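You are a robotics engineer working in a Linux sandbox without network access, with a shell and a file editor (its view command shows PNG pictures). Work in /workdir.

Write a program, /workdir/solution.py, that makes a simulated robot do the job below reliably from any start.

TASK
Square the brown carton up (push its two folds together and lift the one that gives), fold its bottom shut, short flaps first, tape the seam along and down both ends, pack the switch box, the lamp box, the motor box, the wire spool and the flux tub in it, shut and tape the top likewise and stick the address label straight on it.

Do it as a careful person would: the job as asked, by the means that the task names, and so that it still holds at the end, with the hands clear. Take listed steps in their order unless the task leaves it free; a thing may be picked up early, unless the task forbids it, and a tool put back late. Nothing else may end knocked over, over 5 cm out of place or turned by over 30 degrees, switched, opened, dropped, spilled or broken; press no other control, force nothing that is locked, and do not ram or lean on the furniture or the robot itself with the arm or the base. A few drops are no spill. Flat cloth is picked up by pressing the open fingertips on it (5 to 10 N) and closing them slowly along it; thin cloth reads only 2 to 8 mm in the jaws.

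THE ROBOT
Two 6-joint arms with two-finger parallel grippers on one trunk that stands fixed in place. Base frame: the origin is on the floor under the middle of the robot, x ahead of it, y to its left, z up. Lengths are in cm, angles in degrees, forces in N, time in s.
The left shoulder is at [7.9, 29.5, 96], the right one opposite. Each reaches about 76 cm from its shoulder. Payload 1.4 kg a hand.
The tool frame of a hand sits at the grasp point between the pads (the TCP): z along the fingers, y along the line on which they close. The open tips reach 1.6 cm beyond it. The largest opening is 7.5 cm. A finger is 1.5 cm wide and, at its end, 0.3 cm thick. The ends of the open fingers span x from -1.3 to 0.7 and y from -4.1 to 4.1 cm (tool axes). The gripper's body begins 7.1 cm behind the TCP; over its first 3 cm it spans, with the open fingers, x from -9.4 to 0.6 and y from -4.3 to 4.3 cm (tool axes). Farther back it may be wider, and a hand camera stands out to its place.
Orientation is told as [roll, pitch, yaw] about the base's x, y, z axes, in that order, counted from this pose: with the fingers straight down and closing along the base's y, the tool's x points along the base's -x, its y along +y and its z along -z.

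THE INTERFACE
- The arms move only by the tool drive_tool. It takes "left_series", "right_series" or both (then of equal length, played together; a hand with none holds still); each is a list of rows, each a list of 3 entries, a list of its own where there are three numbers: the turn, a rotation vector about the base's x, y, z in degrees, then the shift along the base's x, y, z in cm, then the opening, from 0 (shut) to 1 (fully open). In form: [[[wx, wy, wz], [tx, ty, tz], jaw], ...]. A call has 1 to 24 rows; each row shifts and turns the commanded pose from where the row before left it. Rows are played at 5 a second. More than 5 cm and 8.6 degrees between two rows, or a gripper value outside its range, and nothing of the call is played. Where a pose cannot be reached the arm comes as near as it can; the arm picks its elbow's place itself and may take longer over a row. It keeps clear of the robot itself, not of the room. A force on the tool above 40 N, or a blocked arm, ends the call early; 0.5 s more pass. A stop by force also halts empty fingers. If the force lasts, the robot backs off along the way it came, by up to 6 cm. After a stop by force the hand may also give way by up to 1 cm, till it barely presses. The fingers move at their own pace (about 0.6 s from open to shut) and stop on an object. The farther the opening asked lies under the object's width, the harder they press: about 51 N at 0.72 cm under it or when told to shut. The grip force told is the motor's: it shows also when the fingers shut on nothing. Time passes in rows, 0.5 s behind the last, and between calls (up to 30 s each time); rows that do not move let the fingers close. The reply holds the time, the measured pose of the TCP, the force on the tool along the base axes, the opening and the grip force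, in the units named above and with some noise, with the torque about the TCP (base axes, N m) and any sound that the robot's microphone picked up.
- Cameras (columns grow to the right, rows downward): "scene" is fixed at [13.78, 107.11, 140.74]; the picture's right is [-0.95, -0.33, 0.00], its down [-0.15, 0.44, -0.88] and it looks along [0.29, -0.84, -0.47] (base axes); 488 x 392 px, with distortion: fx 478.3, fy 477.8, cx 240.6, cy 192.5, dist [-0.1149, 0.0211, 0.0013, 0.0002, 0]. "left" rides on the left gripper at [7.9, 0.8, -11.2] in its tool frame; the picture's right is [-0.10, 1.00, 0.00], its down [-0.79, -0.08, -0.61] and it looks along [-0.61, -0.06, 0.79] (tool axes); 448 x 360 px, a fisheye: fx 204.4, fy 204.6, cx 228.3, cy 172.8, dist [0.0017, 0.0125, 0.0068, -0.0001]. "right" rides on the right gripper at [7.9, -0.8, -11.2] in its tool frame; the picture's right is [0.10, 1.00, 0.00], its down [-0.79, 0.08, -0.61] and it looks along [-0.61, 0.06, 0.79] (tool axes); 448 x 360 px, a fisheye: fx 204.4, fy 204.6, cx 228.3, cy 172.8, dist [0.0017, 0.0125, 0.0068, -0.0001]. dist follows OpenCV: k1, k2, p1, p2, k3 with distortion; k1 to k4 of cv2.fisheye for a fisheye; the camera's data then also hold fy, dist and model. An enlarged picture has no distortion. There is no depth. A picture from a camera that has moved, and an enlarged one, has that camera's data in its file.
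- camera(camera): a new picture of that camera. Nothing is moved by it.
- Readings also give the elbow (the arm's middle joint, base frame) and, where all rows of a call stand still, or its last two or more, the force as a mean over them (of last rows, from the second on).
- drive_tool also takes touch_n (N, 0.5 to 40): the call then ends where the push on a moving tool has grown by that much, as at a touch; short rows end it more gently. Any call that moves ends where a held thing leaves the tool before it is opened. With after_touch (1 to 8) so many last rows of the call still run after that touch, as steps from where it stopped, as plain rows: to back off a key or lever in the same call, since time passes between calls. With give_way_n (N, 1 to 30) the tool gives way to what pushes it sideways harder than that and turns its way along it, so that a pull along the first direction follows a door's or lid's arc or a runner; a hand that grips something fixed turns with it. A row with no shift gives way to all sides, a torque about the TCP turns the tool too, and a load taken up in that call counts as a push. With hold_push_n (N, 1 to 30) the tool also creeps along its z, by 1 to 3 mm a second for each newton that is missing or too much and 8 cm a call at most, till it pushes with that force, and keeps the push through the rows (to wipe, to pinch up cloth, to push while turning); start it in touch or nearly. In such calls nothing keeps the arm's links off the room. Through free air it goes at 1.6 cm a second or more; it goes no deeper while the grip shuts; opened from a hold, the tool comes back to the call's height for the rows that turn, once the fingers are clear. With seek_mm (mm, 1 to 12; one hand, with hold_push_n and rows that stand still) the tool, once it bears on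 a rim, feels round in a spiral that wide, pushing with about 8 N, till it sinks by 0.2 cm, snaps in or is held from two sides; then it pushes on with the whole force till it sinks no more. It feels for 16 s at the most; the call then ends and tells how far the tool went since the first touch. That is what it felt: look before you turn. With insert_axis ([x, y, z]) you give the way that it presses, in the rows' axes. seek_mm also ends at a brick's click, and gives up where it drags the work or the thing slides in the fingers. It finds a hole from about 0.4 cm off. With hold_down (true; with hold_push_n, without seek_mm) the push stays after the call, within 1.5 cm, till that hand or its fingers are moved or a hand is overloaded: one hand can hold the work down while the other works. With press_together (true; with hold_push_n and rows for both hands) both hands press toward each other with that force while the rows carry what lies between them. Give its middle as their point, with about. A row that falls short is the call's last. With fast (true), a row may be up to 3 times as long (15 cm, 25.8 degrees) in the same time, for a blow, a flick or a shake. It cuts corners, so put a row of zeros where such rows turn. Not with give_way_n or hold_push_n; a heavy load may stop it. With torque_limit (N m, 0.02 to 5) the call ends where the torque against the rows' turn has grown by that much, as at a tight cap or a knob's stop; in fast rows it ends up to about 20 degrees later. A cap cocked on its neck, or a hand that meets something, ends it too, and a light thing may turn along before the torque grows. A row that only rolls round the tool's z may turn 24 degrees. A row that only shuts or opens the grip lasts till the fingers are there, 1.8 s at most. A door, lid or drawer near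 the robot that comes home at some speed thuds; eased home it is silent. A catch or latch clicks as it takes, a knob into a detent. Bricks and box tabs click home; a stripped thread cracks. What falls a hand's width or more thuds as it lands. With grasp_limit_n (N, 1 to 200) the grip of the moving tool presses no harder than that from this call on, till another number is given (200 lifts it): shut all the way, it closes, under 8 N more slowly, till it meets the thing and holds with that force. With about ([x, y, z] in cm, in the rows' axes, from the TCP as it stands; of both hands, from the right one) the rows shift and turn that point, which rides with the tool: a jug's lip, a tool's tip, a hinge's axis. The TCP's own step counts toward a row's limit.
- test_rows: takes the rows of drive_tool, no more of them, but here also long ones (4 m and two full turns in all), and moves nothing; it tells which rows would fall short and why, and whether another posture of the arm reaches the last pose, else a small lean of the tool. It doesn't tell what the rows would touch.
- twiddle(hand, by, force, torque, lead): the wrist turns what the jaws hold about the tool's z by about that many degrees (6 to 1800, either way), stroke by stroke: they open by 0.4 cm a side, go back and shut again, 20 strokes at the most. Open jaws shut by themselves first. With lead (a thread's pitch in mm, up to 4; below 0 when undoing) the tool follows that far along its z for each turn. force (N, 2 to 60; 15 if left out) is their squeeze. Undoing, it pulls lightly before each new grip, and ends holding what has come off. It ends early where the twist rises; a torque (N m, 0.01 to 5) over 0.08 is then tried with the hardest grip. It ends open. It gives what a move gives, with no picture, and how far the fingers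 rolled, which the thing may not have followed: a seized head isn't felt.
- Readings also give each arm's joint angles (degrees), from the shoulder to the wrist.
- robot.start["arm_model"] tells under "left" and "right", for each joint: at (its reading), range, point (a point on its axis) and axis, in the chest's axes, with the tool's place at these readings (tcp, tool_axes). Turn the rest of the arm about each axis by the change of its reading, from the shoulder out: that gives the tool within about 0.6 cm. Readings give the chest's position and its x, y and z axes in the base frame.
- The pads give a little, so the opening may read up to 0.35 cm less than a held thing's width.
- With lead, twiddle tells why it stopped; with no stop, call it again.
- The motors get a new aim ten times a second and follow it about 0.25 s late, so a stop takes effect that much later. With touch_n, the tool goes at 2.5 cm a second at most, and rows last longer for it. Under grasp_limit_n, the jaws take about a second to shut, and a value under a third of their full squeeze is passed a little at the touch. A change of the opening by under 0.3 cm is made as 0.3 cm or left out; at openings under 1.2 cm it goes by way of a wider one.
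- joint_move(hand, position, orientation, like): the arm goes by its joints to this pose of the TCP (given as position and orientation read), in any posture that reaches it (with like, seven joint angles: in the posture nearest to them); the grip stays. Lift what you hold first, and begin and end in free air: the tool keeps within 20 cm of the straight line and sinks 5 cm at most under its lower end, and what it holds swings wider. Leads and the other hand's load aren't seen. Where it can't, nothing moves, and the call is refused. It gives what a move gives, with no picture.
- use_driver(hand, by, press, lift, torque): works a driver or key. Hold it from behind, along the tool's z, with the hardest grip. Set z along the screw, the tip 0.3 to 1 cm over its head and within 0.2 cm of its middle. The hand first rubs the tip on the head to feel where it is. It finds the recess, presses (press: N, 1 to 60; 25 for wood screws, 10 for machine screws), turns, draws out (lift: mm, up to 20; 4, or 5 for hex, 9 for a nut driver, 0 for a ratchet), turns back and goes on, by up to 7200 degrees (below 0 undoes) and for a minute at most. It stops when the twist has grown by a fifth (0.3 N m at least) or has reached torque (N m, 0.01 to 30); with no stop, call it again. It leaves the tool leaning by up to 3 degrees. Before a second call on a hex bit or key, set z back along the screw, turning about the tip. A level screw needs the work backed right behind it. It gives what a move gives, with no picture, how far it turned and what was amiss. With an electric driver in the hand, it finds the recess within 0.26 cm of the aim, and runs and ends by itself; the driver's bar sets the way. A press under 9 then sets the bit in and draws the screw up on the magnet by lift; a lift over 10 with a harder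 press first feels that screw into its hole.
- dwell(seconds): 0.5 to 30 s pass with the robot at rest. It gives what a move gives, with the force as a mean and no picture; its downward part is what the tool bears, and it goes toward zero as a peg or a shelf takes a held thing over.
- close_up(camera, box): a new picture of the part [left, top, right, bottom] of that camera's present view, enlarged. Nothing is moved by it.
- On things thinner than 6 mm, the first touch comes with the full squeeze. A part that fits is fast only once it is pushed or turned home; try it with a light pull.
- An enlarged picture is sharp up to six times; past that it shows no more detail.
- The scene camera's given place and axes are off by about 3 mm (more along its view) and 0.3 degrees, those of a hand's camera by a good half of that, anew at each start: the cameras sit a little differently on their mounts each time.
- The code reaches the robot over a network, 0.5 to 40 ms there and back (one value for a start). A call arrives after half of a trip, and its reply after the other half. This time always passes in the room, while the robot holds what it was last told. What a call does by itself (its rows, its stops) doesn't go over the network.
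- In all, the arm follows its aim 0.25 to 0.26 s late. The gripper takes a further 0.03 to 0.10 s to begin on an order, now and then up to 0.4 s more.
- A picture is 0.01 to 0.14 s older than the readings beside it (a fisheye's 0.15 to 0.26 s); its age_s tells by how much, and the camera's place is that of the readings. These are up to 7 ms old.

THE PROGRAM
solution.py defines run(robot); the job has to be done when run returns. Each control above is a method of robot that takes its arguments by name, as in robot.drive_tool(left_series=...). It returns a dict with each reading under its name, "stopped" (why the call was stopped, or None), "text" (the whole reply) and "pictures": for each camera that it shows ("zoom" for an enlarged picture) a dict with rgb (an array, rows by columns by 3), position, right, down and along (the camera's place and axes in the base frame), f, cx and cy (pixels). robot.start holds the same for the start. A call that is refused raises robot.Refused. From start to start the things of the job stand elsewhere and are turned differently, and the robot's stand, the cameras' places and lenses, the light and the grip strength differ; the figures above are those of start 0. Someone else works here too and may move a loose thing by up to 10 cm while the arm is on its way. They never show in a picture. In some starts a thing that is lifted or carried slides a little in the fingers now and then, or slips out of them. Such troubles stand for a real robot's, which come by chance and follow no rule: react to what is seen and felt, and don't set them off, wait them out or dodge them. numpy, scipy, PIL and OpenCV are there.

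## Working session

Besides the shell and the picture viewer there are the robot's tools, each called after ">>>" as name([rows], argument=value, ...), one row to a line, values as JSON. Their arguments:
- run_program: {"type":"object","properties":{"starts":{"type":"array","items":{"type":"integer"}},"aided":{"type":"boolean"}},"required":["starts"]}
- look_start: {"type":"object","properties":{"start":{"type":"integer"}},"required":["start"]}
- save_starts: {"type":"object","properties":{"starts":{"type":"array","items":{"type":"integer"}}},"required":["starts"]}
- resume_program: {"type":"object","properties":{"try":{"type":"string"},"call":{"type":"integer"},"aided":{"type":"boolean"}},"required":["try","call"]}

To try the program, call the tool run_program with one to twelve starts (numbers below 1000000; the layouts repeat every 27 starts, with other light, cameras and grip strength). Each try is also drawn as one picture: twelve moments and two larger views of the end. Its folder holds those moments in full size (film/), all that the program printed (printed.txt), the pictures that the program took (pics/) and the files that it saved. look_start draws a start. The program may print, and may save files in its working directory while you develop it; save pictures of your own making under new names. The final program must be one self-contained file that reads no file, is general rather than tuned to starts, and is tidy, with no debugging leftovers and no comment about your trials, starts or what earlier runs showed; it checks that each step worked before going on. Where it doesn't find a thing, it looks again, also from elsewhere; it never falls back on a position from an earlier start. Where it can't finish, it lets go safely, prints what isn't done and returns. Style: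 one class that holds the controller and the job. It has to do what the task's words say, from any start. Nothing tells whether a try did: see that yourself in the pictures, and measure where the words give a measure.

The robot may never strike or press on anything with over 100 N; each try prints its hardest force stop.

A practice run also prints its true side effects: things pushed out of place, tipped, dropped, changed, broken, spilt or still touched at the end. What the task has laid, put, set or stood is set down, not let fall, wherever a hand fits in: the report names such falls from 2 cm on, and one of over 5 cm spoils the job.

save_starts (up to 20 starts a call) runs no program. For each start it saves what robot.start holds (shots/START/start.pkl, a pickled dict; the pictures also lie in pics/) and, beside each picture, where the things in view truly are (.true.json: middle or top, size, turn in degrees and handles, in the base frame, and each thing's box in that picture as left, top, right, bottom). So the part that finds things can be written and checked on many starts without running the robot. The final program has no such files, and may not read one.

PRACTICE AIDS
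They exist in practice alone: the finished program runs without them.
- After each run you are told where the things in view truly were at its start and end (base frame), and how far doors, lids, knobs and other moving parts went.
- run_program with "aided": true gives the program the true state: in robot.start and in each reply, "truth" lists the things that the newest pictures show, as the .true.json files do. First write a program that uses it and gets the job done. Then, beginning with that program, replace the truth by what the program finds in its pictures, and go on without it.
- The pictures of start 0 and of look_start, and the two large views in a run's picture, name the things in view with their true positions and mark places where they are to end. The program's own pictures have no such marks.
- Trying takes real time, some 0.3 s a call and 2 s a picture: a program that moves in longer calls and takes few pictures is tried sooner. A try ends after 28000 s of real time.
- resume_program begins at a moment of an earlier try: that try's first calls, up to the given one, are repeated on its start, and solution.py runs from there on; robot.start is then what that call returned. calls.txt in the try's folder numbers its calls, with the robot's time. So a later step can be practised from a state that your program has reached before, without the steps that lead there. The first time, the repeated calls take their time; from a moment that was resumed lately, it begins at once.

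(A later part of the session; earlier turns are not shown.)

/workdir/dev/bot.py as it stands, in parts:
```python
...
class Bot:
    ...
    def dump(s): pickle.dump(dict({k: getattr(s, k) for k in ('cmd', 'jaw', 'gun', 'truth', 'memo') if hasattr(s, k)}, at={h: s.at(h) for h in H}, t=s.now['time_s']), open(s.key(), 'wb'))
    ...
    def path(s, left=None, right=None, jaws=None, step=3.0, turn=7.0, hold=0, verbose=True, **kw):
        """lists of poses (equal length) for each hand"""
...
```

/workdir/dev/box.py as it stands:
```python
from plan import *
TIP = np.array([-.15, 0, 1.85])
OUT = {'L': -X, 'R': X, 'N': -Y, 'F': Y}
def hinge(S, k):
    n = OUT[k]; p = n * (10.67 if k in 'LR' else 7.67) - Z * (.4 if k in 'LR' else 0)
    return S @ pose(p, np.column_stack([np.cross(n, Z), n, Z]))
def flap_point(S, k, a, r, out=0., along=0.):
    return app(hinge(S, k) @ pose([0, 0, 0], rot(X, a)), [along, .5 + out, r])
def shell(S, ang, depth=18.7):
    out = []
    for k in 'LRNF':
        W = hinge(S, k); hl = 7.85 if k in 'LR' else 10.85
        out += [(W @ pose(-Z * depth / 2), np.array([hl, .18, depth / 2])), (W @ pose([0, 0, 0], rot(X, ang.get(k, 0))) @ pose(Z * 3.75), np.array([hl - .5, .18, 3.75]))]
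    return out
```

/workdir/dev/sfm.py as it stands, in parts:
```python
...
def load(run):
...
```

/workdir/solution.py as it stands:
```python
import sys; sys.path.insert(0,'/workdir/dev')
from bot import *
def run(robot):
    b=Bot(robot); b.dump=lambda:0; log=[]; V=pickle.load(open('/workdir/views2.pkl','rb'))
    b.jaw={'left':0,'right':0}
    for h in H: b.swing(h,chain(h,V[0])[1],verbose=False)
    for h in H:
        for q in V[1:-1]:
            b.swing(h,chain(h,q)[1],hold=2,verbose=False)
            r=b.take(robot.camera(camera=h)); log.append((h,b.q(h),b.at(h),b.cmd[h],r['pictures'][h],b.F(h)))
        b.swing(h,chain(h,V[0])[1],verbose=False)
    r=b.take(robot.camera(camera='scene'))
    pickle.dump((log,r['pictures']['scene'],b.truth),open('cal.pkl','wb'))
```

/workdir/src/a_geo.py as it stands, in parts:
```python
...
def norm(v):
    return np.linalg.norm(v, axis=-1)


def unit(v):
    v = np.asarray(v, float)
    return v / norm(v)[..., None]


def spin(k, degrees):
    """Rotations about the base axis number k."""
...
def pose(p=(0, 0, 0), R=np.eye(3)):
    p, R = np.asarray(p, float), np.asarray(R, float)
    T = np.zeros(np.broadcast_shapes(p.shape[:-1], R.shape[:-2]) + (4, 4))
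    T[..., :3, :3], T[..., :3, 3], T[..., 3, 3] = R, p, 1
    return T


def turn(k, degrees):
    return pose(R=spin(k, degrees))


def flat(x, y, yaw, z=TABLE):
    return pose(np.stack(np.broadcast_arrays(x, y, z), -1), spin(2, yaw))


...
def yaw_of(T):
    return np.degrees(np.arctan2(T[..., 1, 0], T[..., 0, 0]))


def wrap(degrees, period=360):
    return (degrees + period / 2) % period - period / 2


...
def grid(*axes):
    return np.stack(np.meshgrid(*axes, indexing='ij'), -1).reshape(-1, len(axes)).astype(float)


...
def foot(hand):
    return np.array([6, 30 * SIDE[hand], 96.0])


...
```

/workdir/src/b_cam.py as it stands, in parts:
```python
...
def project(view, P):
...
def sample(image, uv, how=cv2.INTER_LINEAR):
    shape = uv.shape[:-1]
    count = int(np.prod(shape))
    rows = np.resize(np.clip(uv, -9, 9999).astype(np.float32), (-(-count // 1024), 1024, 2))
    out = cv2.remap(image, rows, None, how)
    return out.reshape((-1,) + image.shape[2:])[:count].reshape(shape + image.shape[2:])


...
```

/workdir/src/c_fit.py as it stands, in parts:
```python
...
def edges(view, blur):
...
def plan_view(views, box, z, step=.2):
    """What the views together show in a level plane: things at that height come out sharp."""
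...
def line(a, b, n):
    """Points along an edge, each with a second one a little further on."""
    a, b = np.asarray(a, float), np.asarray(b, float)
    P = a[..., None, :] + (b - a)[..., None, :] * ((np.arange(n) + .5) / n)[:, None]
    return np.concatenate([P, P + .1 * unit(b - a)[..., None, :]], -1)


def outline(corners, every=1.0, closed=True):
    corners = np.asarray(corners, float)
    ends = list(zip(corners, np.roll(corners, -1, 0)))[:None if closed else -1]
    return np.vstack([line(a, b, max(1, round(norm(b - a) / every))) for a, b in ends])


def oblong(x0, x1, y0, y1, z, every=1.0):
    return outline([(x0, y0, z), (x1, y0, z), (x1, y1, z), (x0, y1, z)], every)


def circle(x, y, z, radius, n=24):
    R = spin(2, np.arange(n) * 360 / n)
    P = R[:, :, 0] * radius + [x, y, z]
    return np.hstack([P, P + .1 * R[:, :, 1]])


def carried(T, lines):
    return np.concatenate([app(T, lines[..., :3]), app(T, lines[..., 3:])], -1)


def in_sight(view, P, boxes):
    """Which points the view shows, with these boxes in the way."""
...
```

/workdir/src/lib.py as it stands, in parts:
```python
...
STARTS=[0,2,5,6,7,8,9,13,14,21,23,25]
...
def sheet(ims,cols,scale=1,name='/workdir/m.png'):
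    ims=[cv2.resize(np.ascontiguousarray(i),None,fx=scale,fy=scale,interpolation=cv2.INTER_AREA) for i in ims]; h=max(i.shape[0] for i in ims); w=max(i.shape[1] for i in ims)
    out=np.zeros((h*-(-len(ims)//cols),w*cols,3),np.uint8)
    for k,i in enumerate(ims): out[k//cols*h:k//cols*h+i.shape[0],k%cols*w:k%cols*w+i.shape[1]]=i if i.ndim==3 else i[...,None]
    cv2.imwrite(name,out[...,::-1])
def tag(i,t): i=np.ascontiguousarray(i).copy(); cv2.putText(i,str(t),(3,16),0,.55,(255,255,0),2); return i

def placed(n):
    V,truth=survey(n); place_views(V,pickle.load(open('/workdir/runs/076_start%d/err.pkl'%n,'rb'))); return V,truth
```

View /workdir/m.png

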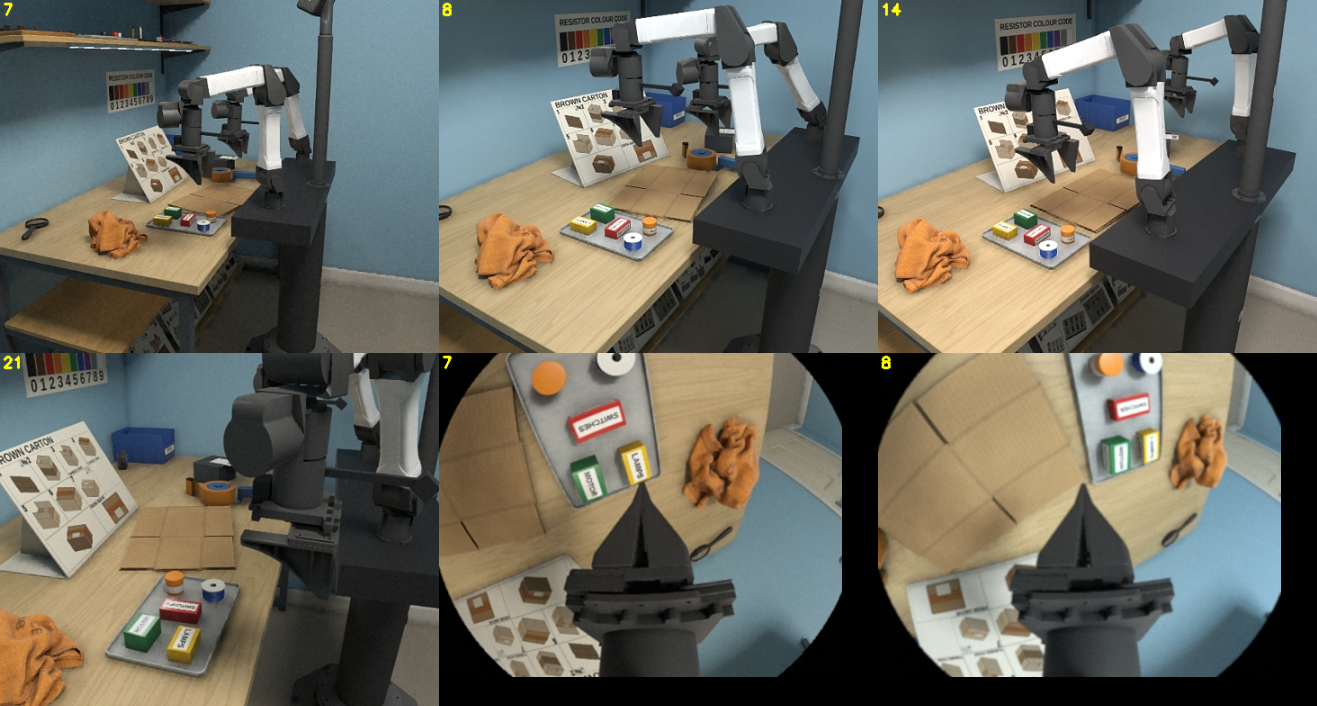

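```bash
cd /workdir; export OMP_NUM_THREADS=1 OPENBLAS_NUM_THREADS=1; cat > t20.py <<'E'
import sys; sys.path.insert(0,'src')
from lib import *
def tone(rgb):
    t=np.log(np.asarray(rgb,np.float32)+10); return np.stack([t[...,0]-t[...,1],t[...,2]-t[...,1],t.mean(-1)],-1)
out={}; VV={}
for n in STARTS:
    V,truth=placed(n); W=[]
    for h in HANDS:
        own=[v for v in V if v.hand==h]; p=plan_view(own,(35,80,-60,60),74,1.); w=np.median(p.rgb[p.free>0],0); W.append(w)
        for v in own: v.rgb=(v.rgb*([170,148,108]/w)).astype(np.float32)
    print(n,np.round(W).tolist())
    for name,z,pts in (('brown carton',74.8,[(0,0),(12,0),(15,9)]),('order tray',74.4,[(6.5,0),(-6.5,0)]),('blue tape gun',78.4,[(-8,-1.7)]),('blue tape gun ',79.5,[(3.6,5.5),(-1,1)]),('label feeder',81.5,[(4.5,3),(-4.5,3)])):
        t=truth[name.strip()]; G=flat(*t['centre'][:2],t['yaw'],0)
        for x,y in pts:
            c=app(G,[x,y,z]); p=plan_view(V,(c[0]-.5,c[0]+.5,c[1]-.5,c[1]+.5),z,.1); out.setdefault(name,[]).append(tone(p.rgb.mean((0,1))))
    for name in ('switch box','lamp box','motor box','wire spool','flux tub','address label','label feeder'):
        t=truth[name]; G=flat(*t['centre'][:2],t['yaw'],0)
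        for v in V:
            if norm(v.T[:2,3]-G[:2,3])<25: w=SimpleNamespace(**v.__dict__); w.T=inv(G)@v.T; VV.setdefault(name,[]).append(w)
print('wood',tone([170,148,108]))
for k,v in out.items(): print(k,np.median(v,0),np.std(v,0))
ims=[]
for name,z in (('switch box',76.8),('lamp box',77),('motor box',77.8),('wire spool',77.2),('flux tub',78.2),('address label',81.5),('label feeder',81.5),('label feeder',74.2)):
    r=4 if z<80 and z>75 else 10
    p=plan_view(VV[name],(-r,r,-r,r),z,r/150); im=np.clip(p.rgb,0,255).astype(np.uint8); print(name,tone(p.rgb[140:160,140:160].mean((0,1))),tone(p.rgb[140:160,88:96].mean((0,1))))
    s=150/r*(1 if r==4 else 2)
    for x in np.arange(150%s,300,s): im[int(x),::6]=0; im[::6,int(x)]=0
    ims.append(tag(im[::-1,::-1],name))
sheet(ims,4)
E
python t20.py
```

```text
0 [[166.0, 134.0, 100.0], [166.0, 145.0, 111.0]]
2 [[148.0, 126.0, 91.0], [148.0, 130.0, 97.0]]
5 [[158.0, 130.0, 95.0], [131.0, 111.0, 84.0]]
6 [[141.0, 119.0, 89.0], [212.0, 180.0, 136.0]]
7 [[158.0, 133.0, 96.0], [131.0, 111.0, 83.0]]
8 [[160.0, 145.0, 112.0], [139.0, 120.0, 90.0]]
9 [[122.0, 101.0, 73.0], [149.0, 123.0, 88.0]]
13 [[147.0, 122.0, 88.0], [142.0, 125.0, 94.0]]
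14 [[177.0, 152.0, 115.0], [176.0, 148.0, 112.0]]
21 [[151.0, 130.0, 95.0], [180.0, 154.0, 110.0]]
23 [[154.0, 135.0, 103.0], [161.0, 137.0, 99.0]]
25 [[148.0, 122.0, 87.0], [141.0, 127.0, 97.0]]
wood [ 0.13 -0.29  5.01]
brown carton [ 0.18 -0.36  4.99] [0.01 0.01 0.05]
order tray [-0.02 -0.04  5.32] [0.01 0.01 0.07]
blue tape gun [-0.35  0.3   4.76] [0.03 0.02 0.04]
blue tape gun  [ 0.33 -0.53  4.84] [0.02 0.06 0.06]
label feeder [-0.05  0.    4.51] [0.01 0.01 0.07]
switch box [-0.03 -0.04  5.39] [ 0.77 -0.1   4.85]
lamp box [-0.02 -0.04  5.18] [ 0.11 -0.83  5.17]
motor box [-0.02 -0.04  5.39] [-0.41 -0.32  4.91]
wire spool [-0.   -0.09  4.45] [-0.02 -0.05  5.56]
flux tub [ 0.4  -0.77  5.04] [ 0.37 -0.67  5.07]
address label [-0.01 -0.07  5.44] [-0.01 -0.05  5.51]
label feeder [-0.01 -0.07  5.43] [-0.01 -0.07  5.43]
label feeder [-0.02 -0.05  5.19] [-0.02 -0.05  5.01]
```

View /workdir/m.png

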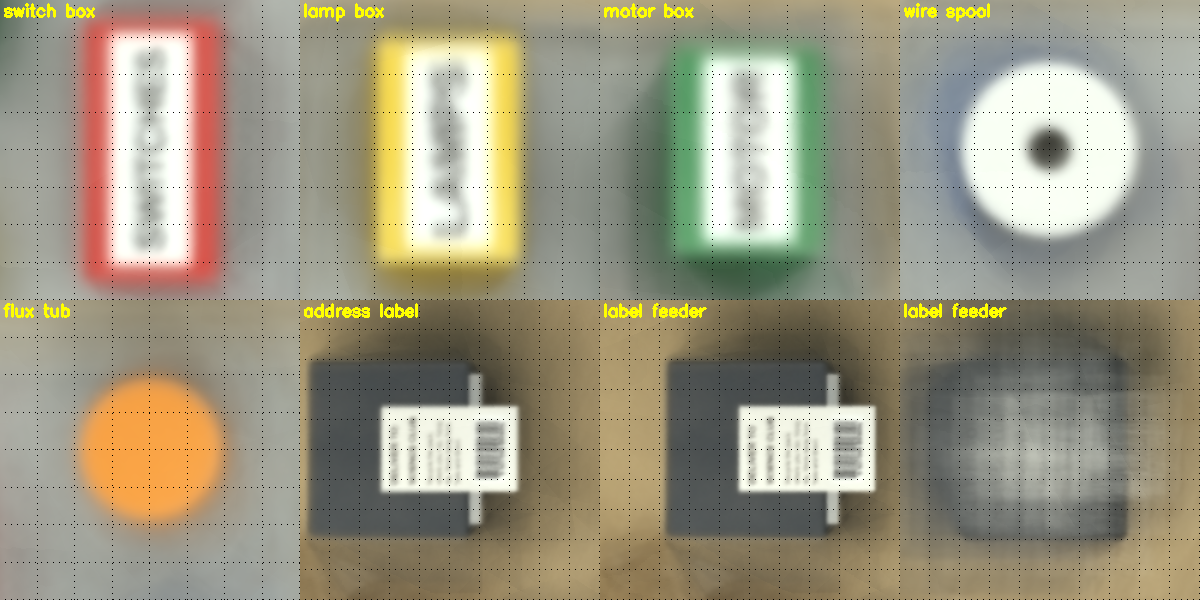

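```bash
cd /workdir; export OMP_NUM_THREADS=1 OPENBLAS_NUM_THREADS=1; cat > src/d_things.py <<'E'


# ---------------------------------------------------------------- the things on the bench

WOOD = np.array([170, 148, 108])
COLOURS = dict(wood=(.13, -.29, 5, .04, .3), card=(.18, -.36, 5, .04, .3), steel=(-.02, -.04, 5.25, .06, .25), white=(-.02, -.05, 5.5, .06, .22),
               dark=(-.05, 0, 4.5, .08, .3), blue=(-.35, .3, 4.75, .15, .4), orange=(.37, -.66, 5, .14, .4), red=(.7, -.1, 4.85, .25, .4),
               yellow=(.11, -.8, 5.15, .16, .4), green=(-.4, -.3, 4.9, .16, .4))


def likeness(rgb, colour):
    """How like a colour these pixels are, from 0 to 1."""
    red, blue, light, tint, shade = COLOURS[colour]
    t = np.log(np.asarray(rgb, np.float32) + 10)
    off = ((t[..., 0] - t[..., 1] - red) ** 2 + (t[..., 2] - t[..., 1] - blue) ** 2) / tint ** 2 + (t.mean(-1) - light) ** 2 / shade ** 2
    return (1 / (1 + off / 2) ** 2).astype(np.float32)


def block(x0, x1, y0, y1, z0, z1):
    return pose([(x0 + x1) / 2, (y0 + y1) / 2, (z0 + z1) / 2]), np.abs([x1 - x0, y1 - y0, z1 - z0]) / 2


def placed_blocks(T, blocks):
    return [(T @ B, half) for B, half in blocks]


def patch(x0, x1, y0, y1, z):
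    return grid(np.linspace(x0, x1, 7), np.linspace(y0, y1, 7), [z])


def thing(level, lines, patches, blocks, yaws, step, least):
    """How a thing looks (edges and coloured patches), the room it takes, and how to search for it; z counts from its foot."""
    return SimpleNamespace(level=level, lines=np.vstack(lines), patches=patches, blocks=blocks, yaws=yaws, step=step, least=least)


def small_box(size, colour):
    x, y, z = size[0] / 2, size[1] / 2, size[2]
    lines = [oblong(-x, x, -y, y, z, .5), oblong(-.9 * x, .9 * x, -.6 * y, .6 * y, z)]
    patches = [(colour, oblong(-x + .2, x - .2, -y + .35, y - .35, z, .5)[:, :3]), ('white', oblong(-.8 * x, .8 * x, -.45 * y, .45 * y, z)[:, :3])]
    return thing(z, lines, patches, [block(-x, x, -y, y, 0, z)], np.arange(-90, 90, 6), .15, .55)


def small_drum(size, colour, rings):
    r, z = size[0] / 2, size[2]
    return thing(z, [circle(0, 0, z, k) for k in rings], [(colour, circle(0, 0, z, .7 * r)[:, :3])], [block(-r, r, -r, r, 0, z)], [0], .15, .55)


SIZES = {'switch box': (7, 3.6, 2.4), 'lamp box': (6, 3.8, 2.6), 'motor box': (5.6, 4, 3.4), 'wire spool': (4.6, 4.6, 2.8), 'flux tub': (3.8, 3.8, 3.8)}
BOARD_FACE = turn(1, -54)
THINGS = {
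    'switch box': small_box(SIZES['switch box'], 'red'),
    'lamp box': small_box(SIZES['lamp box'], 'yellow'),
    'motor box': small_box(SIZES['motor box'], 'green'),
    'wire spool': small_drum(SIZES['wire spool'], 'white', (2.3, .55)),
    'flux tub': small_drum(SIZES['flux tub'], 'orange', (1.9,)),
    'flat carton': thing(.7, [oblong(-18, 18, -13, 13, .6), line([-3, -13, .9], [-3, 13, .9], 40)] + [line([-18, y, .8], [18, y, .8], 12) for y in (-5.5, 5.5)],
                         [('card', patch(-16, 16, -11, 11, .7))], [block(-18, 18, -13.1, 13.1, 0, 1.2)], np.arange(-180, 180, 3), .3, .4),
    'tray': thing(1, [oblong(-8.5, 8.5, -13, 13, 1.2)], [('steel', oblong(-7.5, 7.5, -12, 12, .6)[:, :3])], [block(-8.5, 8.5, -13, 13, 0, 1.2)],
                  np.arange(-180, 0, 4), .3, .4),
    'tape gun': thing(5.2, [circle(3.6, 1, 5.45, 5.4, 30), circle(3.6, 1, 5.45, 3.75), oblong(-15.35, -2.35, -2.8, -.6, 4.4, .7), circle(13.8, -4.9, 5.4, 1.3, 8)],
                      [('blue', np.vstack([patch(2, 5, -.5, 2.5, 5.4), patch(-14, -3, -2, -1.4, 4.4)])), ('orange', circle(3.6, 1, 5.4, 4.6)[:, :3])],
                      [block(-15.4, -2, -3.1, -.3, 0, 4.6), block(-2, 9, -4.5, 6.4, 0, 5.8), block(9, 15.4, -6.3, 1, 0, 5.8)], np.arange(-180, 180, 4), .3, .45),
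    'label': thing(7.5, [oblong(-4.5, 4.5, -2.8, 2.8, 7.5, .5), oblong(-1.3, 9.3, -5.9, 5.9, 7.5, 2)],
                   [('white', oblong(-4.2, 4.2, -2.5, 2.5, 7.5)[:, :3]), ('dark', outline([(0, 4.5, 7.5), (7, 4.5, 7.5), (7, -4.5, 7.5), (0, -4.5, 7.5)], 1, False)[:, :3])],
                   [block(-2.1, 9.7, -6, 6, 0, 7.5)], np.arange(-180, 180, 4), .25, .45),
    'board': thing(.2, [line([0, -21, .2], [0, 21, .2], 40)], [('white', patch(.6, 2.5, -20, 20, .2)), ('wood', patch(-1.5, -.6, -20, 20, .2))],
                   [(BOARD_FACE @ pose([15, 0, -2]), np.array([15, 21.5, 2.2]))], np.arange(-45, 46, 3), .3, .3)}


def search(plan, kind):
    """The place and turn at which a thing fits a plan view best."""
    layers = [edges(plan, 1)[..., 0], edges(plan, 1)[..., 1]] + [likeness(plan.rgb, colour) * plan.free for colour, _ in kind.patches]
    layers, best = [np.ascontiguousarray(layer, np.float32) for layer in layers], (-9, None)
    reach = int(norm(kind.lines[:, :2]).max() / plan.step) + 3
    for yaw in kind.yaws:
        R = spin(2, yaw)[:2, :2]
        d = unit(kind.lines[:, 3:5] - kind.lines[:, :2]) @ R.T
        marks = [(kind.lines, d[:, 1] ** 2 - d[:, 0] ** 2), (kind.lines, 2 * d[:, 0] * d[:, 1])] + [(P, .7) for _, P in kind.patches]
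        score = 0
        for layer, (P, weight) in zip(layers, marks):
            kernel = np.zeros((2 * reach + 1,) * 2, np.float32)
            np.add.at(kernel, tuple(np.round(P[:, :2] @ R.T / plan.step + reach).astype(int).T), weight / len(P))
            score = score + cv2.filter2D(layer, -1, kernel, borderType=cv2.BORDER_CONSTANT)
        at = np.unravel_index(score.argmax(), score.shape)
        if score[at] > best[0]:
            best = score[at], [*(plan.corner[:2] + np.array(at) * plan.step), yaw]
    return best[1]


def locate(views, name, area, floor=TABLE):
    """A thing's pose, searched for in this area, or None."""
    kind = THINGS[name]
    guess = search(plan_view(views, area, floor + kind.level, kind.step), kind)
    near = sorted(views, key=lambda v: norm(v.T[:3, 3] - [*guess[:2], floor]))
    near = [v for v in near if in_sight(v, app(flat(*guess, floor), kind.lines[:, :3]), []).mean() > .5][:8]
    if not near:
        return None
    best, score = fit(near, lambda g: carried(flat(*g.T), kind.lines), [*guess, floor], [.4, .4, 2.5, .15], blurs=(.3, .15, 0, 0))
    T, shown = flat(*best), []
    for colour, P in kind.patches:
        P = app(T, P)
        shown.append(np.concatenate([likeness(sample(v.rgb, project(v, P)), colour)[in_sight(v, P, [])] for v in near] + [[0]]).mean())
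    if DEBUG: DEBUG.append((name, score, shown, best - [*guess, floor]))
    return T if score > kind.least and min(shown) > .15 else None


def bench_edge(views):
    plan = plan_view(views, (10, 45, -50, 50), TABLE)
    wood = likeness(plan.rgb, 'wood') + likeness(plan.rgb, 'card')
    share = ((wood > .2) * plan.free).sum(1) / (plan.free.sum(1) + 1)
    return plan.corner[0] + plan.step * np.argmax(np.cumsum(.35 - share))
E
cat >> src/lib.py <<'E'
DEBUG=[0]
def balanced(n):
    V,truth=placed(n)
    for h in HANDS:
        own=[v for v in V if v.hand==h]; p=plan_view(own,(35,80,-60,60),74,1.); w=np.median(p.rgb[p.free>0],0)
        for v in own: v.rgb=(v.rgb*(WOOD/w)).astype(np.float32)
    return V,truth
def true_pose(truth,name):
    if name=='flat carton': t=truth['brown carton']; return flat(*t['centre'][:2],t['yaw'])@pose([7.5,0,0])
    t=truth[{'tray':'order tray','tape gun':'blue tape gun','label':'address label'}.get(name,name)]
    return flat(*t['centre'][:2],t['yaw']+90*(name=='label'),t['foot_top_z'][0] if name in SIZES else 74)
E
cat > t20.py <<'E'
import sys; sys.path.insert(0,'src')
from lib import *
out={}
for n in STARTS[int(sys.argv[1])::2]:
    V,truth=balanced(n); t0=time.time(); s='%d edge %.1f'%(n,bench_edge(V)); out[n]={'edge':bench_edge(V)}
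    for name in THINGS:
        area=(15,85,-70,70)
        if name in SIZES: c=true_pose(truth,'tray')[:2,3]; area=(c[0]-20,c[0]+20,c[1]-17,c[1]+17)
        T=locate(V,name,area,74.4 if name in SIZES else 74); d=DEBUG[-1]; out[n][name]=T
        s+='\n   %-12s %.2f %s'%(name,d[1],np.round(d[2],2))
        if T is None: s+=' NONE'; continue
        if name=='board': s+=' %s %.0f'%(T[:3,3],yaw_of(T)); continue
        E=inv(true_pose(truth,name))@T; s+=' %s %.1f'%(E[:3,3],wrap(yaw_of(E),180 if name in SIZES else 360)*(len(THINGS[name].yaws)>1)) 
    out[n]['log']=s+'\n %.1fs'%(time.time()-t0)
pickle.dump(out,open('found%s.pkl'%sys.argv[1],'wb'))
E
python t20.py 0 & python t20.py 1; wait; python - <<'E'
import pickle
o={**pickle.load(open('/workdir/found0.pkl','rb')),**pickle.load(open('/workdir/found1.pkl','rb'))}
L=[o[n]['log'].split('\n') for n in sorted(o)]
print([l[0] for l in L],[l[-1] for l in L])
for k in range(1,11):
    print(L[0][k][:15]); print(' | '.join(' '.join(l[k][15:].split()) for l in L))
E
```

```text
['0 edge 32.8', '2 edge 23.0', '5 edge 22.8', '6 edge 28.0', '7 edge 18.0', '8 edge 17.8', '9 edge 32.8', '13 edge 32.8', '14 edge 17.8', '21 edge 27.8', '23 edge 28.0', '25 edge 27.8'] [' 30.4s', ' 27.9s', ' 30.9s', ' 30.0s', ' 37.9s', ' 29.8s', ' 52.0s', ' 55.3s', ' 45.4s', ' 55.1s', ' 42.9s', ' 44.7s']
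   switch box  
1.01 [0.52 0.31] [ 0.13 -0.16 -0.2 ] 0.4 | 1.06 [0.56 0.28] [ 0.17 0.18 -0. ] -0.8 | 1.13 [0.45 0.44] [ 0.08 -0.16 0.01] -0.5 | 1.19 [0.45 0.38] [ 0.12 0.07 -0.07] -0.4 | 1.16 [0.42 0.44] [-0.03 0.01 0.12] -0.7 | 1.13 [0.59 0.36] [-0.2 0.12 0.03] -0.3 | 1.04 [0.49 0.28] [ 0.06 0.01 -0.15] -0.8 | 1.04 [0.59 0.26] [ 0.12 -0.01 -0.13] -0.4 | 1.23 [0.39 0.79] [ 0.05 -0.14 0.04] -0.2 | 1.14 [0.52 0.34] [-0.06 -0.05 0.01] -0.4 | 0.99 [0.47 0.28] [-0.17 -0.12 -0.08] -0.4 | 1.04 [0.5 0.33] [-0.11 -0.12 -0.02] 0.0
   lamp box    
0.98 [0.28 0.12] NONE | 1.14 [0.34 0.51] [ 0.16 -0.07 0.07] 0.3 | 1.16 [0.38 0.4 ] [-0.07 -0.12 -0.2 ] -0.5 | 1.07 [0.34 0.35] [ 0.04 -0.15 -0.19] -0.3 | 1.12 [0.28 0.39] [ 0.1 -0.04 -0.11] -0.2 | 1.04 [0.34 0.3 ] [ 0.18 0.2 -0.06] -0.4 | 1.03 [0.36 0.23] [ 0.1 -0.05 -0.28] -0.7 | 0.97 [0.23 0.18] [ 0.09 -0.13 -0.3 ] 0.1 | 1.19 [0.4 0.72] [-0.06 -0.01 -0.08] -0.3 | 0.82 [0.29 0.42] [0.06 0.05 0.05] -0.9 | 0.96 [0.2 0.29] [-0.15 0.16 -0.19] -0.4 | 0.99 [0.32 0.32] [-0.16 0.13 -0.03] 1.0
   motor box   
0.95 [0.34 0.26] [-0.14 -0.06 -0.24] 0.5 | 0.89 [0.23 0.27] [ 0.13 -0.09 -0. ] -0.2 | 1.05 [0.41 0.39] [ 0.01 -0.17 -0.16] -0.6 | 1.07 [0.31 0.45] [ 0.12 -0.06 -0.18] -0.9 | 1.00 [0.4 0.52] [-0. 0.02 0.01] -0.8 | 1.01 [0.38 0.64] [ 0.13 0.18 -0.05] -0.6 | 0.99 [0.35 0.31] [ 0.01 -0.03 -0.22] -1.4 | 1.03 [0.42 0.26] [ 0.04 -0.1 -0.33] -0.1 | 1.20 [0.33 0.77] [-0.04 -0.08 -0.1 ] -0.3 | 0.97 [0.3 0.4] [-0.04 0.11 -0.03] -0.5 | 0.97 [0.43 0.43] [-0.21 0.19 -0.12] -0.6 | 0.99 [0.41 0.32] [-0.06 0.13 -0.16] -0.4
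   wire spool  
1.38 [0.58] [-0.02 0.09 -0.1 ] 0.0 | 1.34 [0.68] [-0.11 -0.09 -0.11] 0.0 | 1.63 [0.72] [-0.09 0.08 0.14] 0.0 | 1.55 [0.71] [-0.02 -0.05 0.01] -0.0 | 1.46 [0.79] [ 0.02 -0.03 0.18] 0.0 | 0.91 [0.62] [ 0.21 -0.14 0.17] -0.0 | 1.53 [0.76] [-0.02 -0.07 -0.12] -0.0 | 1.43 [0.59] [-0.14 -0.14 -0.02] -0.0 | 1.39 [0.85] [-0.04 0.14 0.21] -0.0 | 1.54 [0.73] [ 0.05 -0.04 0.08] 0.0 | 1.29 [0.79] [0.12 0.15 0.04] 0.0 | 1.33 [0.75] [0.15 0.12 0.1 ] 0.0
   flux tub    
1.13 [0.48] [ 0.04 -0.17 -0.15] 0.0 | 1.10 [0.37] [ 0.12 0.21 -0.1 ] 0.0 | 1.22 [0.39] [ 0.06 -0.14 0.12] 0.0 | 1.24 [0.46] [0.05 0.08 0. ] -0.0 | 1.15 [0.33] [-0. 0. 0.14] 0.0 | 1.11 [0.49] [-0.18 0.1 0.15] -0.0 | 1.20 [0.44] [ 0.08 0.03 -0.12] 0.0 | 1.20 [0.4] [ 0.15 0.02 -0.09] -0.0 | 1.29 [0.44] [ 0.05 -0.12 0.19] 0.0 | 1.28 [0.63] [-0.02 0.02 -0.12] 0.0 | 1.21 [0.47] [-0.16 -0.13 -0.05] 0.0 | 1.23 [0.3] [-0.1 -0.07 -0.02] 0.0
   flat carton 
0.67 [0.74] [0.26 0.15 0.05] -0.7 | 0.75 [0.59] [ 0.2 -0.06 0.18] -0.6 | 0.77 [0.66] [-0.48 -0.15 0.28] -0.5 | 0.84 [0.62] [ 0.26 -0.07 0.16] -0.7 | 0.61 [0.65] [ 0.07 -0.12 0.16] -0.6 | 0.65 [0.66] [-0.31 0.14 0.22] 0.3 | 0.73 [0.67] [0.31 0.15 0.11] -0.4 | 0.77 [0.59] [ 0.08 -0.15 0.14] 1.3 | 0.72 [0.74] [0.01 0.03 0.23] 1.5 | 0.83 [0.7] [0.16 0.06 0.1 ] -1.1 | 0.73 [0.72] [-0.16 -0.03 0.21] 2.0 | 0.68 [0.67] [-0.16 0.13 0.13] 0.1
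   tray        
0.99 [0.4] [ 0.13 -0.16 -0.36] 0.5 | 1.18 [0.65] [-0.03 0.29 -0.16] -179.7 | 1.07 [0.51] [ 0.04 -0.31 -0.23] -0.4 | 1.06 [0.54] [ 0.1 -0. -0.31] -0.9 | 1.00 [0.48] [ 0.01 -0.02 -0.18] -0.3 | 1.10 [0.63] [-0.06 0.14 -0.09] -0.3 | 1.11 [0.57] [ 0.03 0.04 -0.4 ] -0.1 | 1.13 [0.6] [ 0.27 0. -0.23] -0.5 | 1.13 [0.56] [ 0.04 -0.09 -0.19] -0.2 | 1.14 [0.61] [-0.14 -0.09 -0.13] -179.8 | 1.12 [0.71] [ 0.01 -0.26 -0.16] -0.2 | 1.12 [0.65] [ 0.05 -0.17 -0.13] -0.1
   tape gun    
1.14 [0.66 0.4 ] [ 0.03 -0.05 -0.28] -0.6 | 1.16 [0.56 0.4 ] [-0.01 -0.02 -0.13] 0.1 | 1.23 [0.62 0.41] [-0.06 -0.08 -0.14] -0.3 | 1.18 [0.62 0.44] [-0.01 -0.1 -0.21] -0.3 | 1.28 [0.59 0.41] [ 0.12 0.01 -0.11] -0.5 | 1.16 [0.59 0.39] [0.02 0.12 0.03] 0.4 | 1.25 [0.66 0.44] [ 0.04 -0.14 -0.13] -0.0 | 1.13 [0.58 0.44] [-0.06 0.01 -0.17] -0.6 | 1.19 [0.56 0.53] [ 0.05 0.06 -0.02] -0.3 | 1.24 [0.6 0.4] [ 0.04 -0.01 -0.05] 0.1 | 1.22 [0.63 0.44] [ 0.21 0.08 -0.25] -0.3 | 1.21 [0.61 0.4 ] [ 0.02 0.07 -0.11] 0.3
   label       
1.09 [0.64 0.68] [-0.07 -0.03 -0.04] 0.4 | 1.05 [0.72 0.78] [-0.05 -0.1 0.02] 0.2 | 1.19 [0.77 0.62] [-0.11 -0.02 0.01] 0.2 | 1.32 [0.67 0.79] [-0.03 -0.12 -0.08] -0.3 | 1.32 [0.67 0.6 ] [-0.09 -0.11 0. ] -0.5 | 1.30 [0.62 0.75] [ 0.09 0.05 -0.02] -0.3 | 1.34 [0.72 0.64] [-0.11 -0.06 -0.07] -0.1 | 1.10 [0.69 0.72] [-0.07 -0.04 -0.12] -0.5 | 1.33 [0.78 0.85] [0. 0.04 0.05] 0.1 | 1.27 [0.59 0.72] [ 0.11 0.2 -0.16] -0.0 | 1.11 [0.64 0.7 ] [ 0.09 0.26 -0.21] -0.8 | 1.18 [0.7 0.72] [ 0.18 0.01 -0.09] -0.3
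   board       
1.45 [0.16 0.41] [77.65 -6.96 73.95] -4 | 1.49 [0.31 0.49] [68.66 15.09 73.92] 8 | 1.44 [0.19 0.32] [67.94 -3.37 74.18] 8 | 1.49 [0.25 0.44] [74.19 -4.41 73.94] 6 | 1.70 [0.18 0.46] [ 62.34 -10.73 74.12] 1 | 1.48 [0.18 0.44] [61.22 2.54 74.02] -11 | 1.57 [0.21 0.42] [78.31 6.88 74.04] 19 | 1.48 [0.33 0.31] [78.31 16.41 73.74] 3 | 1.64 [0.16 0.5 ] [64.16 0.34 74.01] -9 | 1.53 [0.24 0.45] [72.51 22.7 73.98] 4 | 1.42 [0.27 0.5 ] [73.63 16.27 73.97] -9 | 1.50 [0.23 0.42] [72.63 20.73 74.03] 17
```

```bash
cd /workdir; export OMP_NUM_THREADS=1 OPENBLAS_NUM_THREADS=1; cat > t20.py <<'E'
import sys; sys.path.insert(0,'src')
from lib import *
VV=[]
for n in STARTS:
    V,truth=balanced(n); G=true_pose(truth,'flat carton'); G[2,3]=0
    for v in V:
        if norm(v.T[:2,3]-G[:2,3])<20: v.T=inv(G)@v.T; VV.append(v)
p=plan_view(VV,(-20,20,-15,15),74.8,.05)
im=np.clip((p.rgb-[140,110,70])*3+60,0,255).astype(np.uint8)
for x in range(-20,20,5): im[int((x+20)/.05),::4]=255
for y in range(-15,15,5): im[::4,int((y+15)/.05)]=255
e=np.clip(norm(p.fields[0])*300,0,255).astype(np.uint8)
sheet([im[::-1,::-1],e[::-1,::-1]],2)
E
python t20.py
```

```text
(no output)
```

View /workdir/m.png

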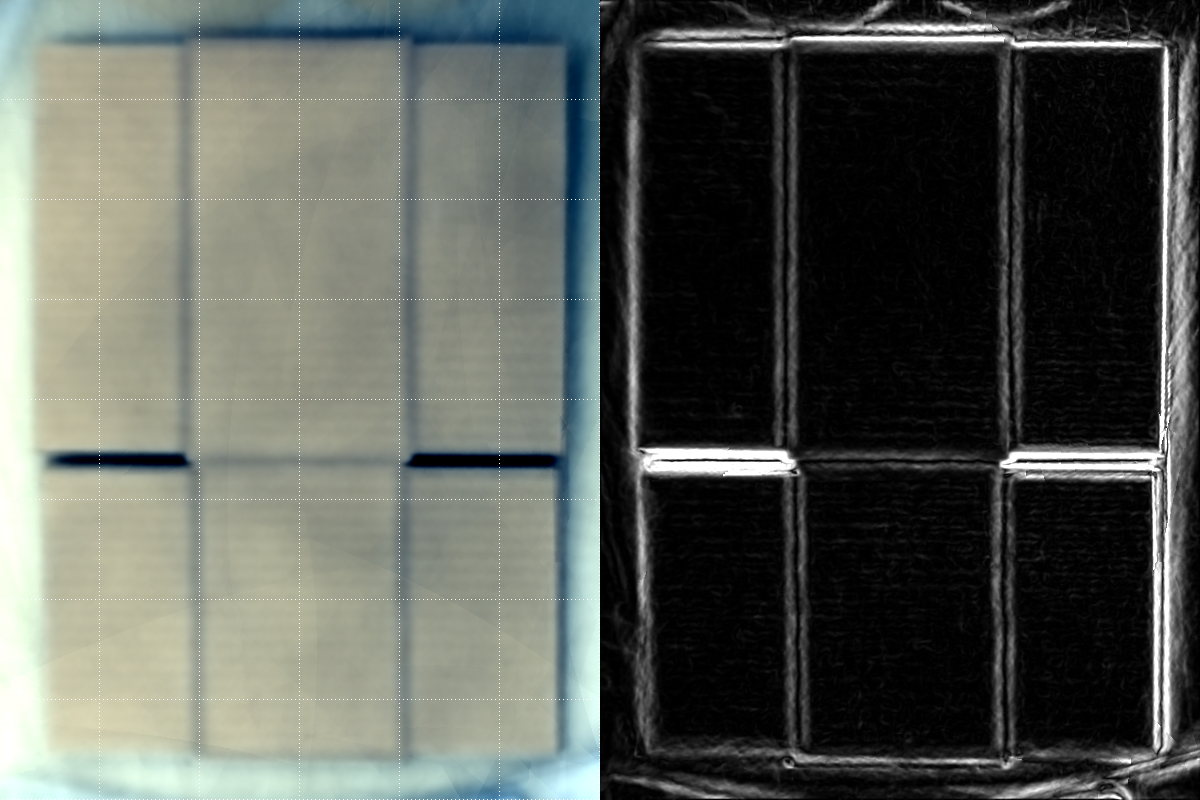

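```bash
cd /workdir; grep -h "in S" runs/06[5-7]_start1/printed.txt | head -4; for r in 063 064 065 066 067; do echo "-- $r"; tail -n +3 runs/${r}_start1/solution.py | cut -c1-260; done; grep -il "drag" runs/0[0-3]*/solution.py; sed -n 203,207p dev/job.py | cut -c1-300; tail -12 runs/063_start1/printed.txt | cut -c1-200
```

```text
     in S [[0.02, 0.24, -0.97], [0.17, -0.96, -0.24]]
     in S [[0.17, 0.56, -0.81], [-0.29, -0.76, -0.59]]
-- 063
def run(robot):
    b=TBot(robot,1)
    b.mv(**{h:shifted(b.tat(h),[0,3*SIDE[h],3]) for h in H},verbose=False)
    b.see([45,2,85],55)
    tip_over(b)
    b.dump()
-- 064
def run(robot):
    b=TBot(robot,1)
    b.mv(left=shifted(b.tat('left'),[0,3,6]),verbose=False)
    b.see([45,2,85],55); report(b)
    upright(b,(44,2),-40)
    b.see([45,2,85],55); report(b)
    b.dump()
-- 065
def run(robot):
    b=TBot(robot,1)
    b.see([45,2,85],55); report(b)
    S,_=rim(b); spread(b,S)
    b.see([45,2,85],55); report(b)
    b.dump()
-- 066
def run(robot):
    b=TBot(robot,1)
    b.pic('scene'); S,_=rim(b); b.memo['S']=S; print(S)
    transit(b, 'right', pose([34, -28, 96], rpy(0, -20, 0)))
    for n in ('flux tub','wire spool','switch box','motor box','lamp box'): pack(b,n)
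    b.see([45,2,85],55); report(b)
    b.dump()
-- 067
def run(robot):
    b=TBot(robot,1)
    b.pic('scene'); S,_=rim(b); b.memo['S']=S
    short_flaps(b,S,-40); b.see([45,2,85],55); b.cam('left'); S,_=rim(b)
    long_flaps(b,S)
    b.see([45,2,85],55); report(b)
    b.dump()
        if say: report(b, 'fold %d' % a); print('       ', txt)
def ready(b, S, spec, a=0, r=6.2, out=2):
    for h, (k, along, R) in spec.items(): transit(b, h, tip(flap_point(S, k, a, r, out, along), R(a), TIP), jaw=0)
def keyed(S, keys, zxs):
    K = [S[:3, :3] @ zx(*k) for k in zxs]
#17 60 tilt 62 [ 0.6 -2.5 13. ] yaw -31 [ 1.1 -9.5 -2.1] [-0.5 15.1 -0.5] 
       [49.1  4.7 79.8] [49.1  4.8 79.6] [-5.5 -0.3  1.7]
#18 66 tilt 69 [ 0.5 -1.1 11.9] yaw -31 [ 1.  -9.4 -3. ] [-0.5 16.5  2.3] 
       [49.6  5.9 78.4] [49.7  6.  78.2] [-4.  -0.1  0.4]
#19 72 tilt 76 [ 0.4  0.  10.7] yaw -30 [ 1.  -9.3 -3.8] [-0.5 17.6  5. ] 
       [50.   7.  76.9] [49.9  7.  76.6] [-0.1  0.   0.6]
#20 78 tilt 81 [0.2 1.2 9.6] yaw -30 [ 0.9 -9.2 -4.5] [-0.4 18.3  7.6] 
       [50.2  7.9 75.6] [50.2  7.9 75.2] [-4.7 -1.1  0.1]
#21 84 tilt 82 [0.1 1.5 9.4] yaw -29 [ 0.9 -8.8 -5.1] [-0.4 18.4  8.3] 
       [50.4  8.6 75.6] [50.4  8.7 75.3] [-3.2 -0.9  0.2]
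#22 90 tilt 90 [-0.4  2.4  7.8] yaw -28 [ 0.2 -6.3 -8.1] [-0.2 18.7 11.6] 
       [50.5 11.8 75.6] [50.5 11.7 75.6] [-1.6  0.6 -0.1]
```

```bash
cd /workdir; cat runs/027_start1/printed.txt | cut -c1-170; for r in 008 009 010 011; do echo "-- $r"; ls -d runs/${r}_*; tail -n +3 runs/${r}_start1/solution.py | cut -c1-220 | head -16; done
```

```text
8 0 2.0/0 [-0.1 -0.2 -0. ] [-0.   0.2  0. ] [-1.4  7.8  3.2] [-7.2 -8.1  1.5] 
20 0 2.0/0 [-0.2 -0.6  0.1] [-0.1  0.6  0.2] [ 0.6 19.4  4.6] [ -4.7 -20.5   1.4] 
20 6 7.4/0 [-0.2 -0.6  0.1] [-0.2  0.7  0.2] [ 0.4 18.7  4.1] [  7.8 -17.2  -0.7] 
20 10 12.4/0 [-0.2 -0.6  0. ] [-0.1  0.7  0.3] [-5.6 17.1  5.7] [  3.5 -16.5   2.1] 
18 15 16.2/0 [-0.2 -0.5  0.1] [0.1 0.6 0.1] [-4.3 14.1  5.6] [  8.2 -12.8   0.4] 
15 22 24.8/0 [-0.2 -0.4  0. ] [0.2 0.7 0.4] [-2.2 12.6  3.8] [ -3.8 -14.3   3.1] 
12 30 31.9/0 [-0.1 -0.3  0. ] [0.2 0.5 0.2] [ 3.7 13.2  2.4] [ 3.9 -9.2  1.8] 
9 45 45.8/0 [ 0.1  0.4 -0. ] [-0.3  0.9 -0.1] [ 0.9 11.3  5.5] [ 0.  -6.6  1.9] 
7 60 57.8/0 [ 0.3  0.9 -0. ] [-0.5  0.5 -0.5] [0.1 9.4 3.6] [ 3.8 -1.5  0.3] 
6 75 70.8/0 [0.4 1.1 0. ] [-0.3  0.2 -0.5] [-4.   6.3  6.8] [ 0.1 -3.3  0.7] 
5 90 83.3/1 [0.6 1.7 0.1] [-0.3  0.1 -0.1] [-0.2  6.8  6. ] [ 4.8 -1.8  1. ] 
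4 105 100.9/1 [0.6 1.1 0.1] [-0.4  0.1  0.3] [0.5 5.7 5.5] [-2.4 -3.   2.1] 
5 118 116.6/1 [0.5 0.6 0.2] [-0.4  0.4  0.3] [-3.   2.1  5.1] [-0.1 -0.6  2.6] 
UNREACHABLE left [42.96 42.09 85.95] [-57.24  -1.08   1.65] [-33.  78.  27. 113.  43. -49.] -25.1
   SHORT ['left hand out of reach, approached as far as the arm can: row 2 (row 2: joint 4 at its end (1 is at the shoulder); short by 1.0 cm and 0.0 degrees)']
115.6/0
128 124.7/0 [-0.1 -0.   0.4] [-2.   0.   4.9] 
138 135.0/0 [-0.1  0.1  0.5] [-3.7 -1.6  4.2] 
148 135.0/0 [ 0.1 -0.1  2.5] [-2.2 -4.8 10.4] 
135 130.1/0 [0.1 0.8 1. ] [-2.6  0.6  0.1] 
120 114.3/0 [0.2 0.4 0.8] [2.5 1.9 1. ] 
105 98.8/0 [0.1 0.2 0.4] [ 3.2  2.5 -0.6] 
95 88.3/0 [0.1 0.1 0.2] [ 1.5  1.2 -0.8] 
84.8/0
   carton [44.5, 13.2, 74.2] -89.0 0 bw=95.2 lbf=0.0 ltf=0.0 lw=84.8 rbf=0.0 rtf=0.0 rw=84.8
-- 008
runs/008_start1
def run(robot):
    b=TBot(robot); v=variant()
    if v==0:
        b.sw(right=pose([25,-45,100],rpy(0,0,-20)))
        p=np.array([38,45,100.]); d=unit(p-b.see(p).T[:3,3])
        zt=unit(-Z-d*(d@-Z))
        for jaw in (1,0):
            for y in (d,np.cross(d,zt),-np.cross(d,zt))[:2+(jaw==0)]:
                R=tool(zt,y if abs(y@d)<.5 else -d)
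                if ik('left',pose(p,R))[1]<0: print('skip'); continue
                b.sw(left=pose(p,R),jaws={'left':jaw},hold=3); b.see(app(b.tat('left'),[-1,0,-9]),34)
        b.cam('left')
    else:
        x=50
        RL=rpy(-25,-10,0); RR=rpy(35,-15,10)
        b.sw(left=tip([x,28.5,85],RL),right=tip([48,-12,86],RR),jaws={'left':0,'right':0})
-- 009
runs/009_start1
def run(robot):
    b=TBot(robot); v=variant()
    if v==0:
        b.sw(right=pose([25,-45,100],rpy(0,0,-20)))
        p=np.array([38,45,100.]); d=unit(p-b.see(p).T[:3,3])
        zt=unit(-Z-d*(d@-Z))
        for jaw in (1,0):
            for y in (d,np.cross(d,zt),-np.cross(d,zt))[:2+(jaw==0)]:
                R=tool(zt,y if abs(y@d)<.5 else -d)
                if ik('left',pose(p,R))[1]<0: print('skip'); continue
                b.sw(left=pose(p,R),jaws={'left':jaw},hold=3); b.see(app(b.tat('left'),[-1,0,-9]),34)
        b.cam('left')
    else:
        x=50
        RL=rpy(-25,-10,0); RR=rpy(35,-15,10)
        b.sw(left=tip([x,28.5,85],RL),right=tip([48,-12,86],RR),jaws={'left':0,'right':0})
-- 010
runs/010_start1
runs/010_start12
def run(robot):
    st=int(os.getcwd().split('start')[-1]); b=TBot(robot,st)
    if st==1:
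        RL=rpy(0,-10,0); RR=rpy(15,-25,20)
        b.sw(left=tip([52,21,82],RL),right=tip([52,0,82],RR),jaws={'left':0,'right':0},verbose=False)
        b.mv(left=tip([52,21,73.5],RL),right=tip([52,0,73.5],RR),step=1.5)
        b.mv(left=tip([39,23,73.5],RL),right=tip([39,2,73.5],RR),step=1); b.carton()
        b.mv(left=tip([39,23,80],RL),right=tip([39,2,80],RR),verbose=False); b.see([42,8,76],50); b.carton()
        p,yaw=b.T('brown carton'); x=p[0]; y=p[1]
        RL=rpy(-15,-10,0); RR=rpy(30,-15,10)
        b.mv(left=tip([x,y+11.5,80],RL),right=tip([x,y-27,80],RR),verbose=False)
        b.mv(left=tip([x,y+11.5,73.5],RL),right=tip([x,y-27,73.5],RR),step=1)
        b.mv(left=tip([x,y+10,73.5],RL),right=tip([x,y-24,73.8],RR),step=.5); b.carton(); b.cam('right')
        for th in (6,12,20,30,45,60,90,120):
            t=np.radians(th); RL=rpy(-15-max(0,th-45)*.45,-10,0); RR=rpy(30+th*.1,-15-th*.15,10); r=13.3
            b.mv(left=tip([x,y+10,73.7],RL),right=tip([x,y-10.5-r*np.cos(t),74.+r*np.sin(t)],RR),step=.7); b.carton()
-- 011
runs/011_start1tail: cannot open 'runs/011_start1/solution.py' for reading: No such file or directory
```

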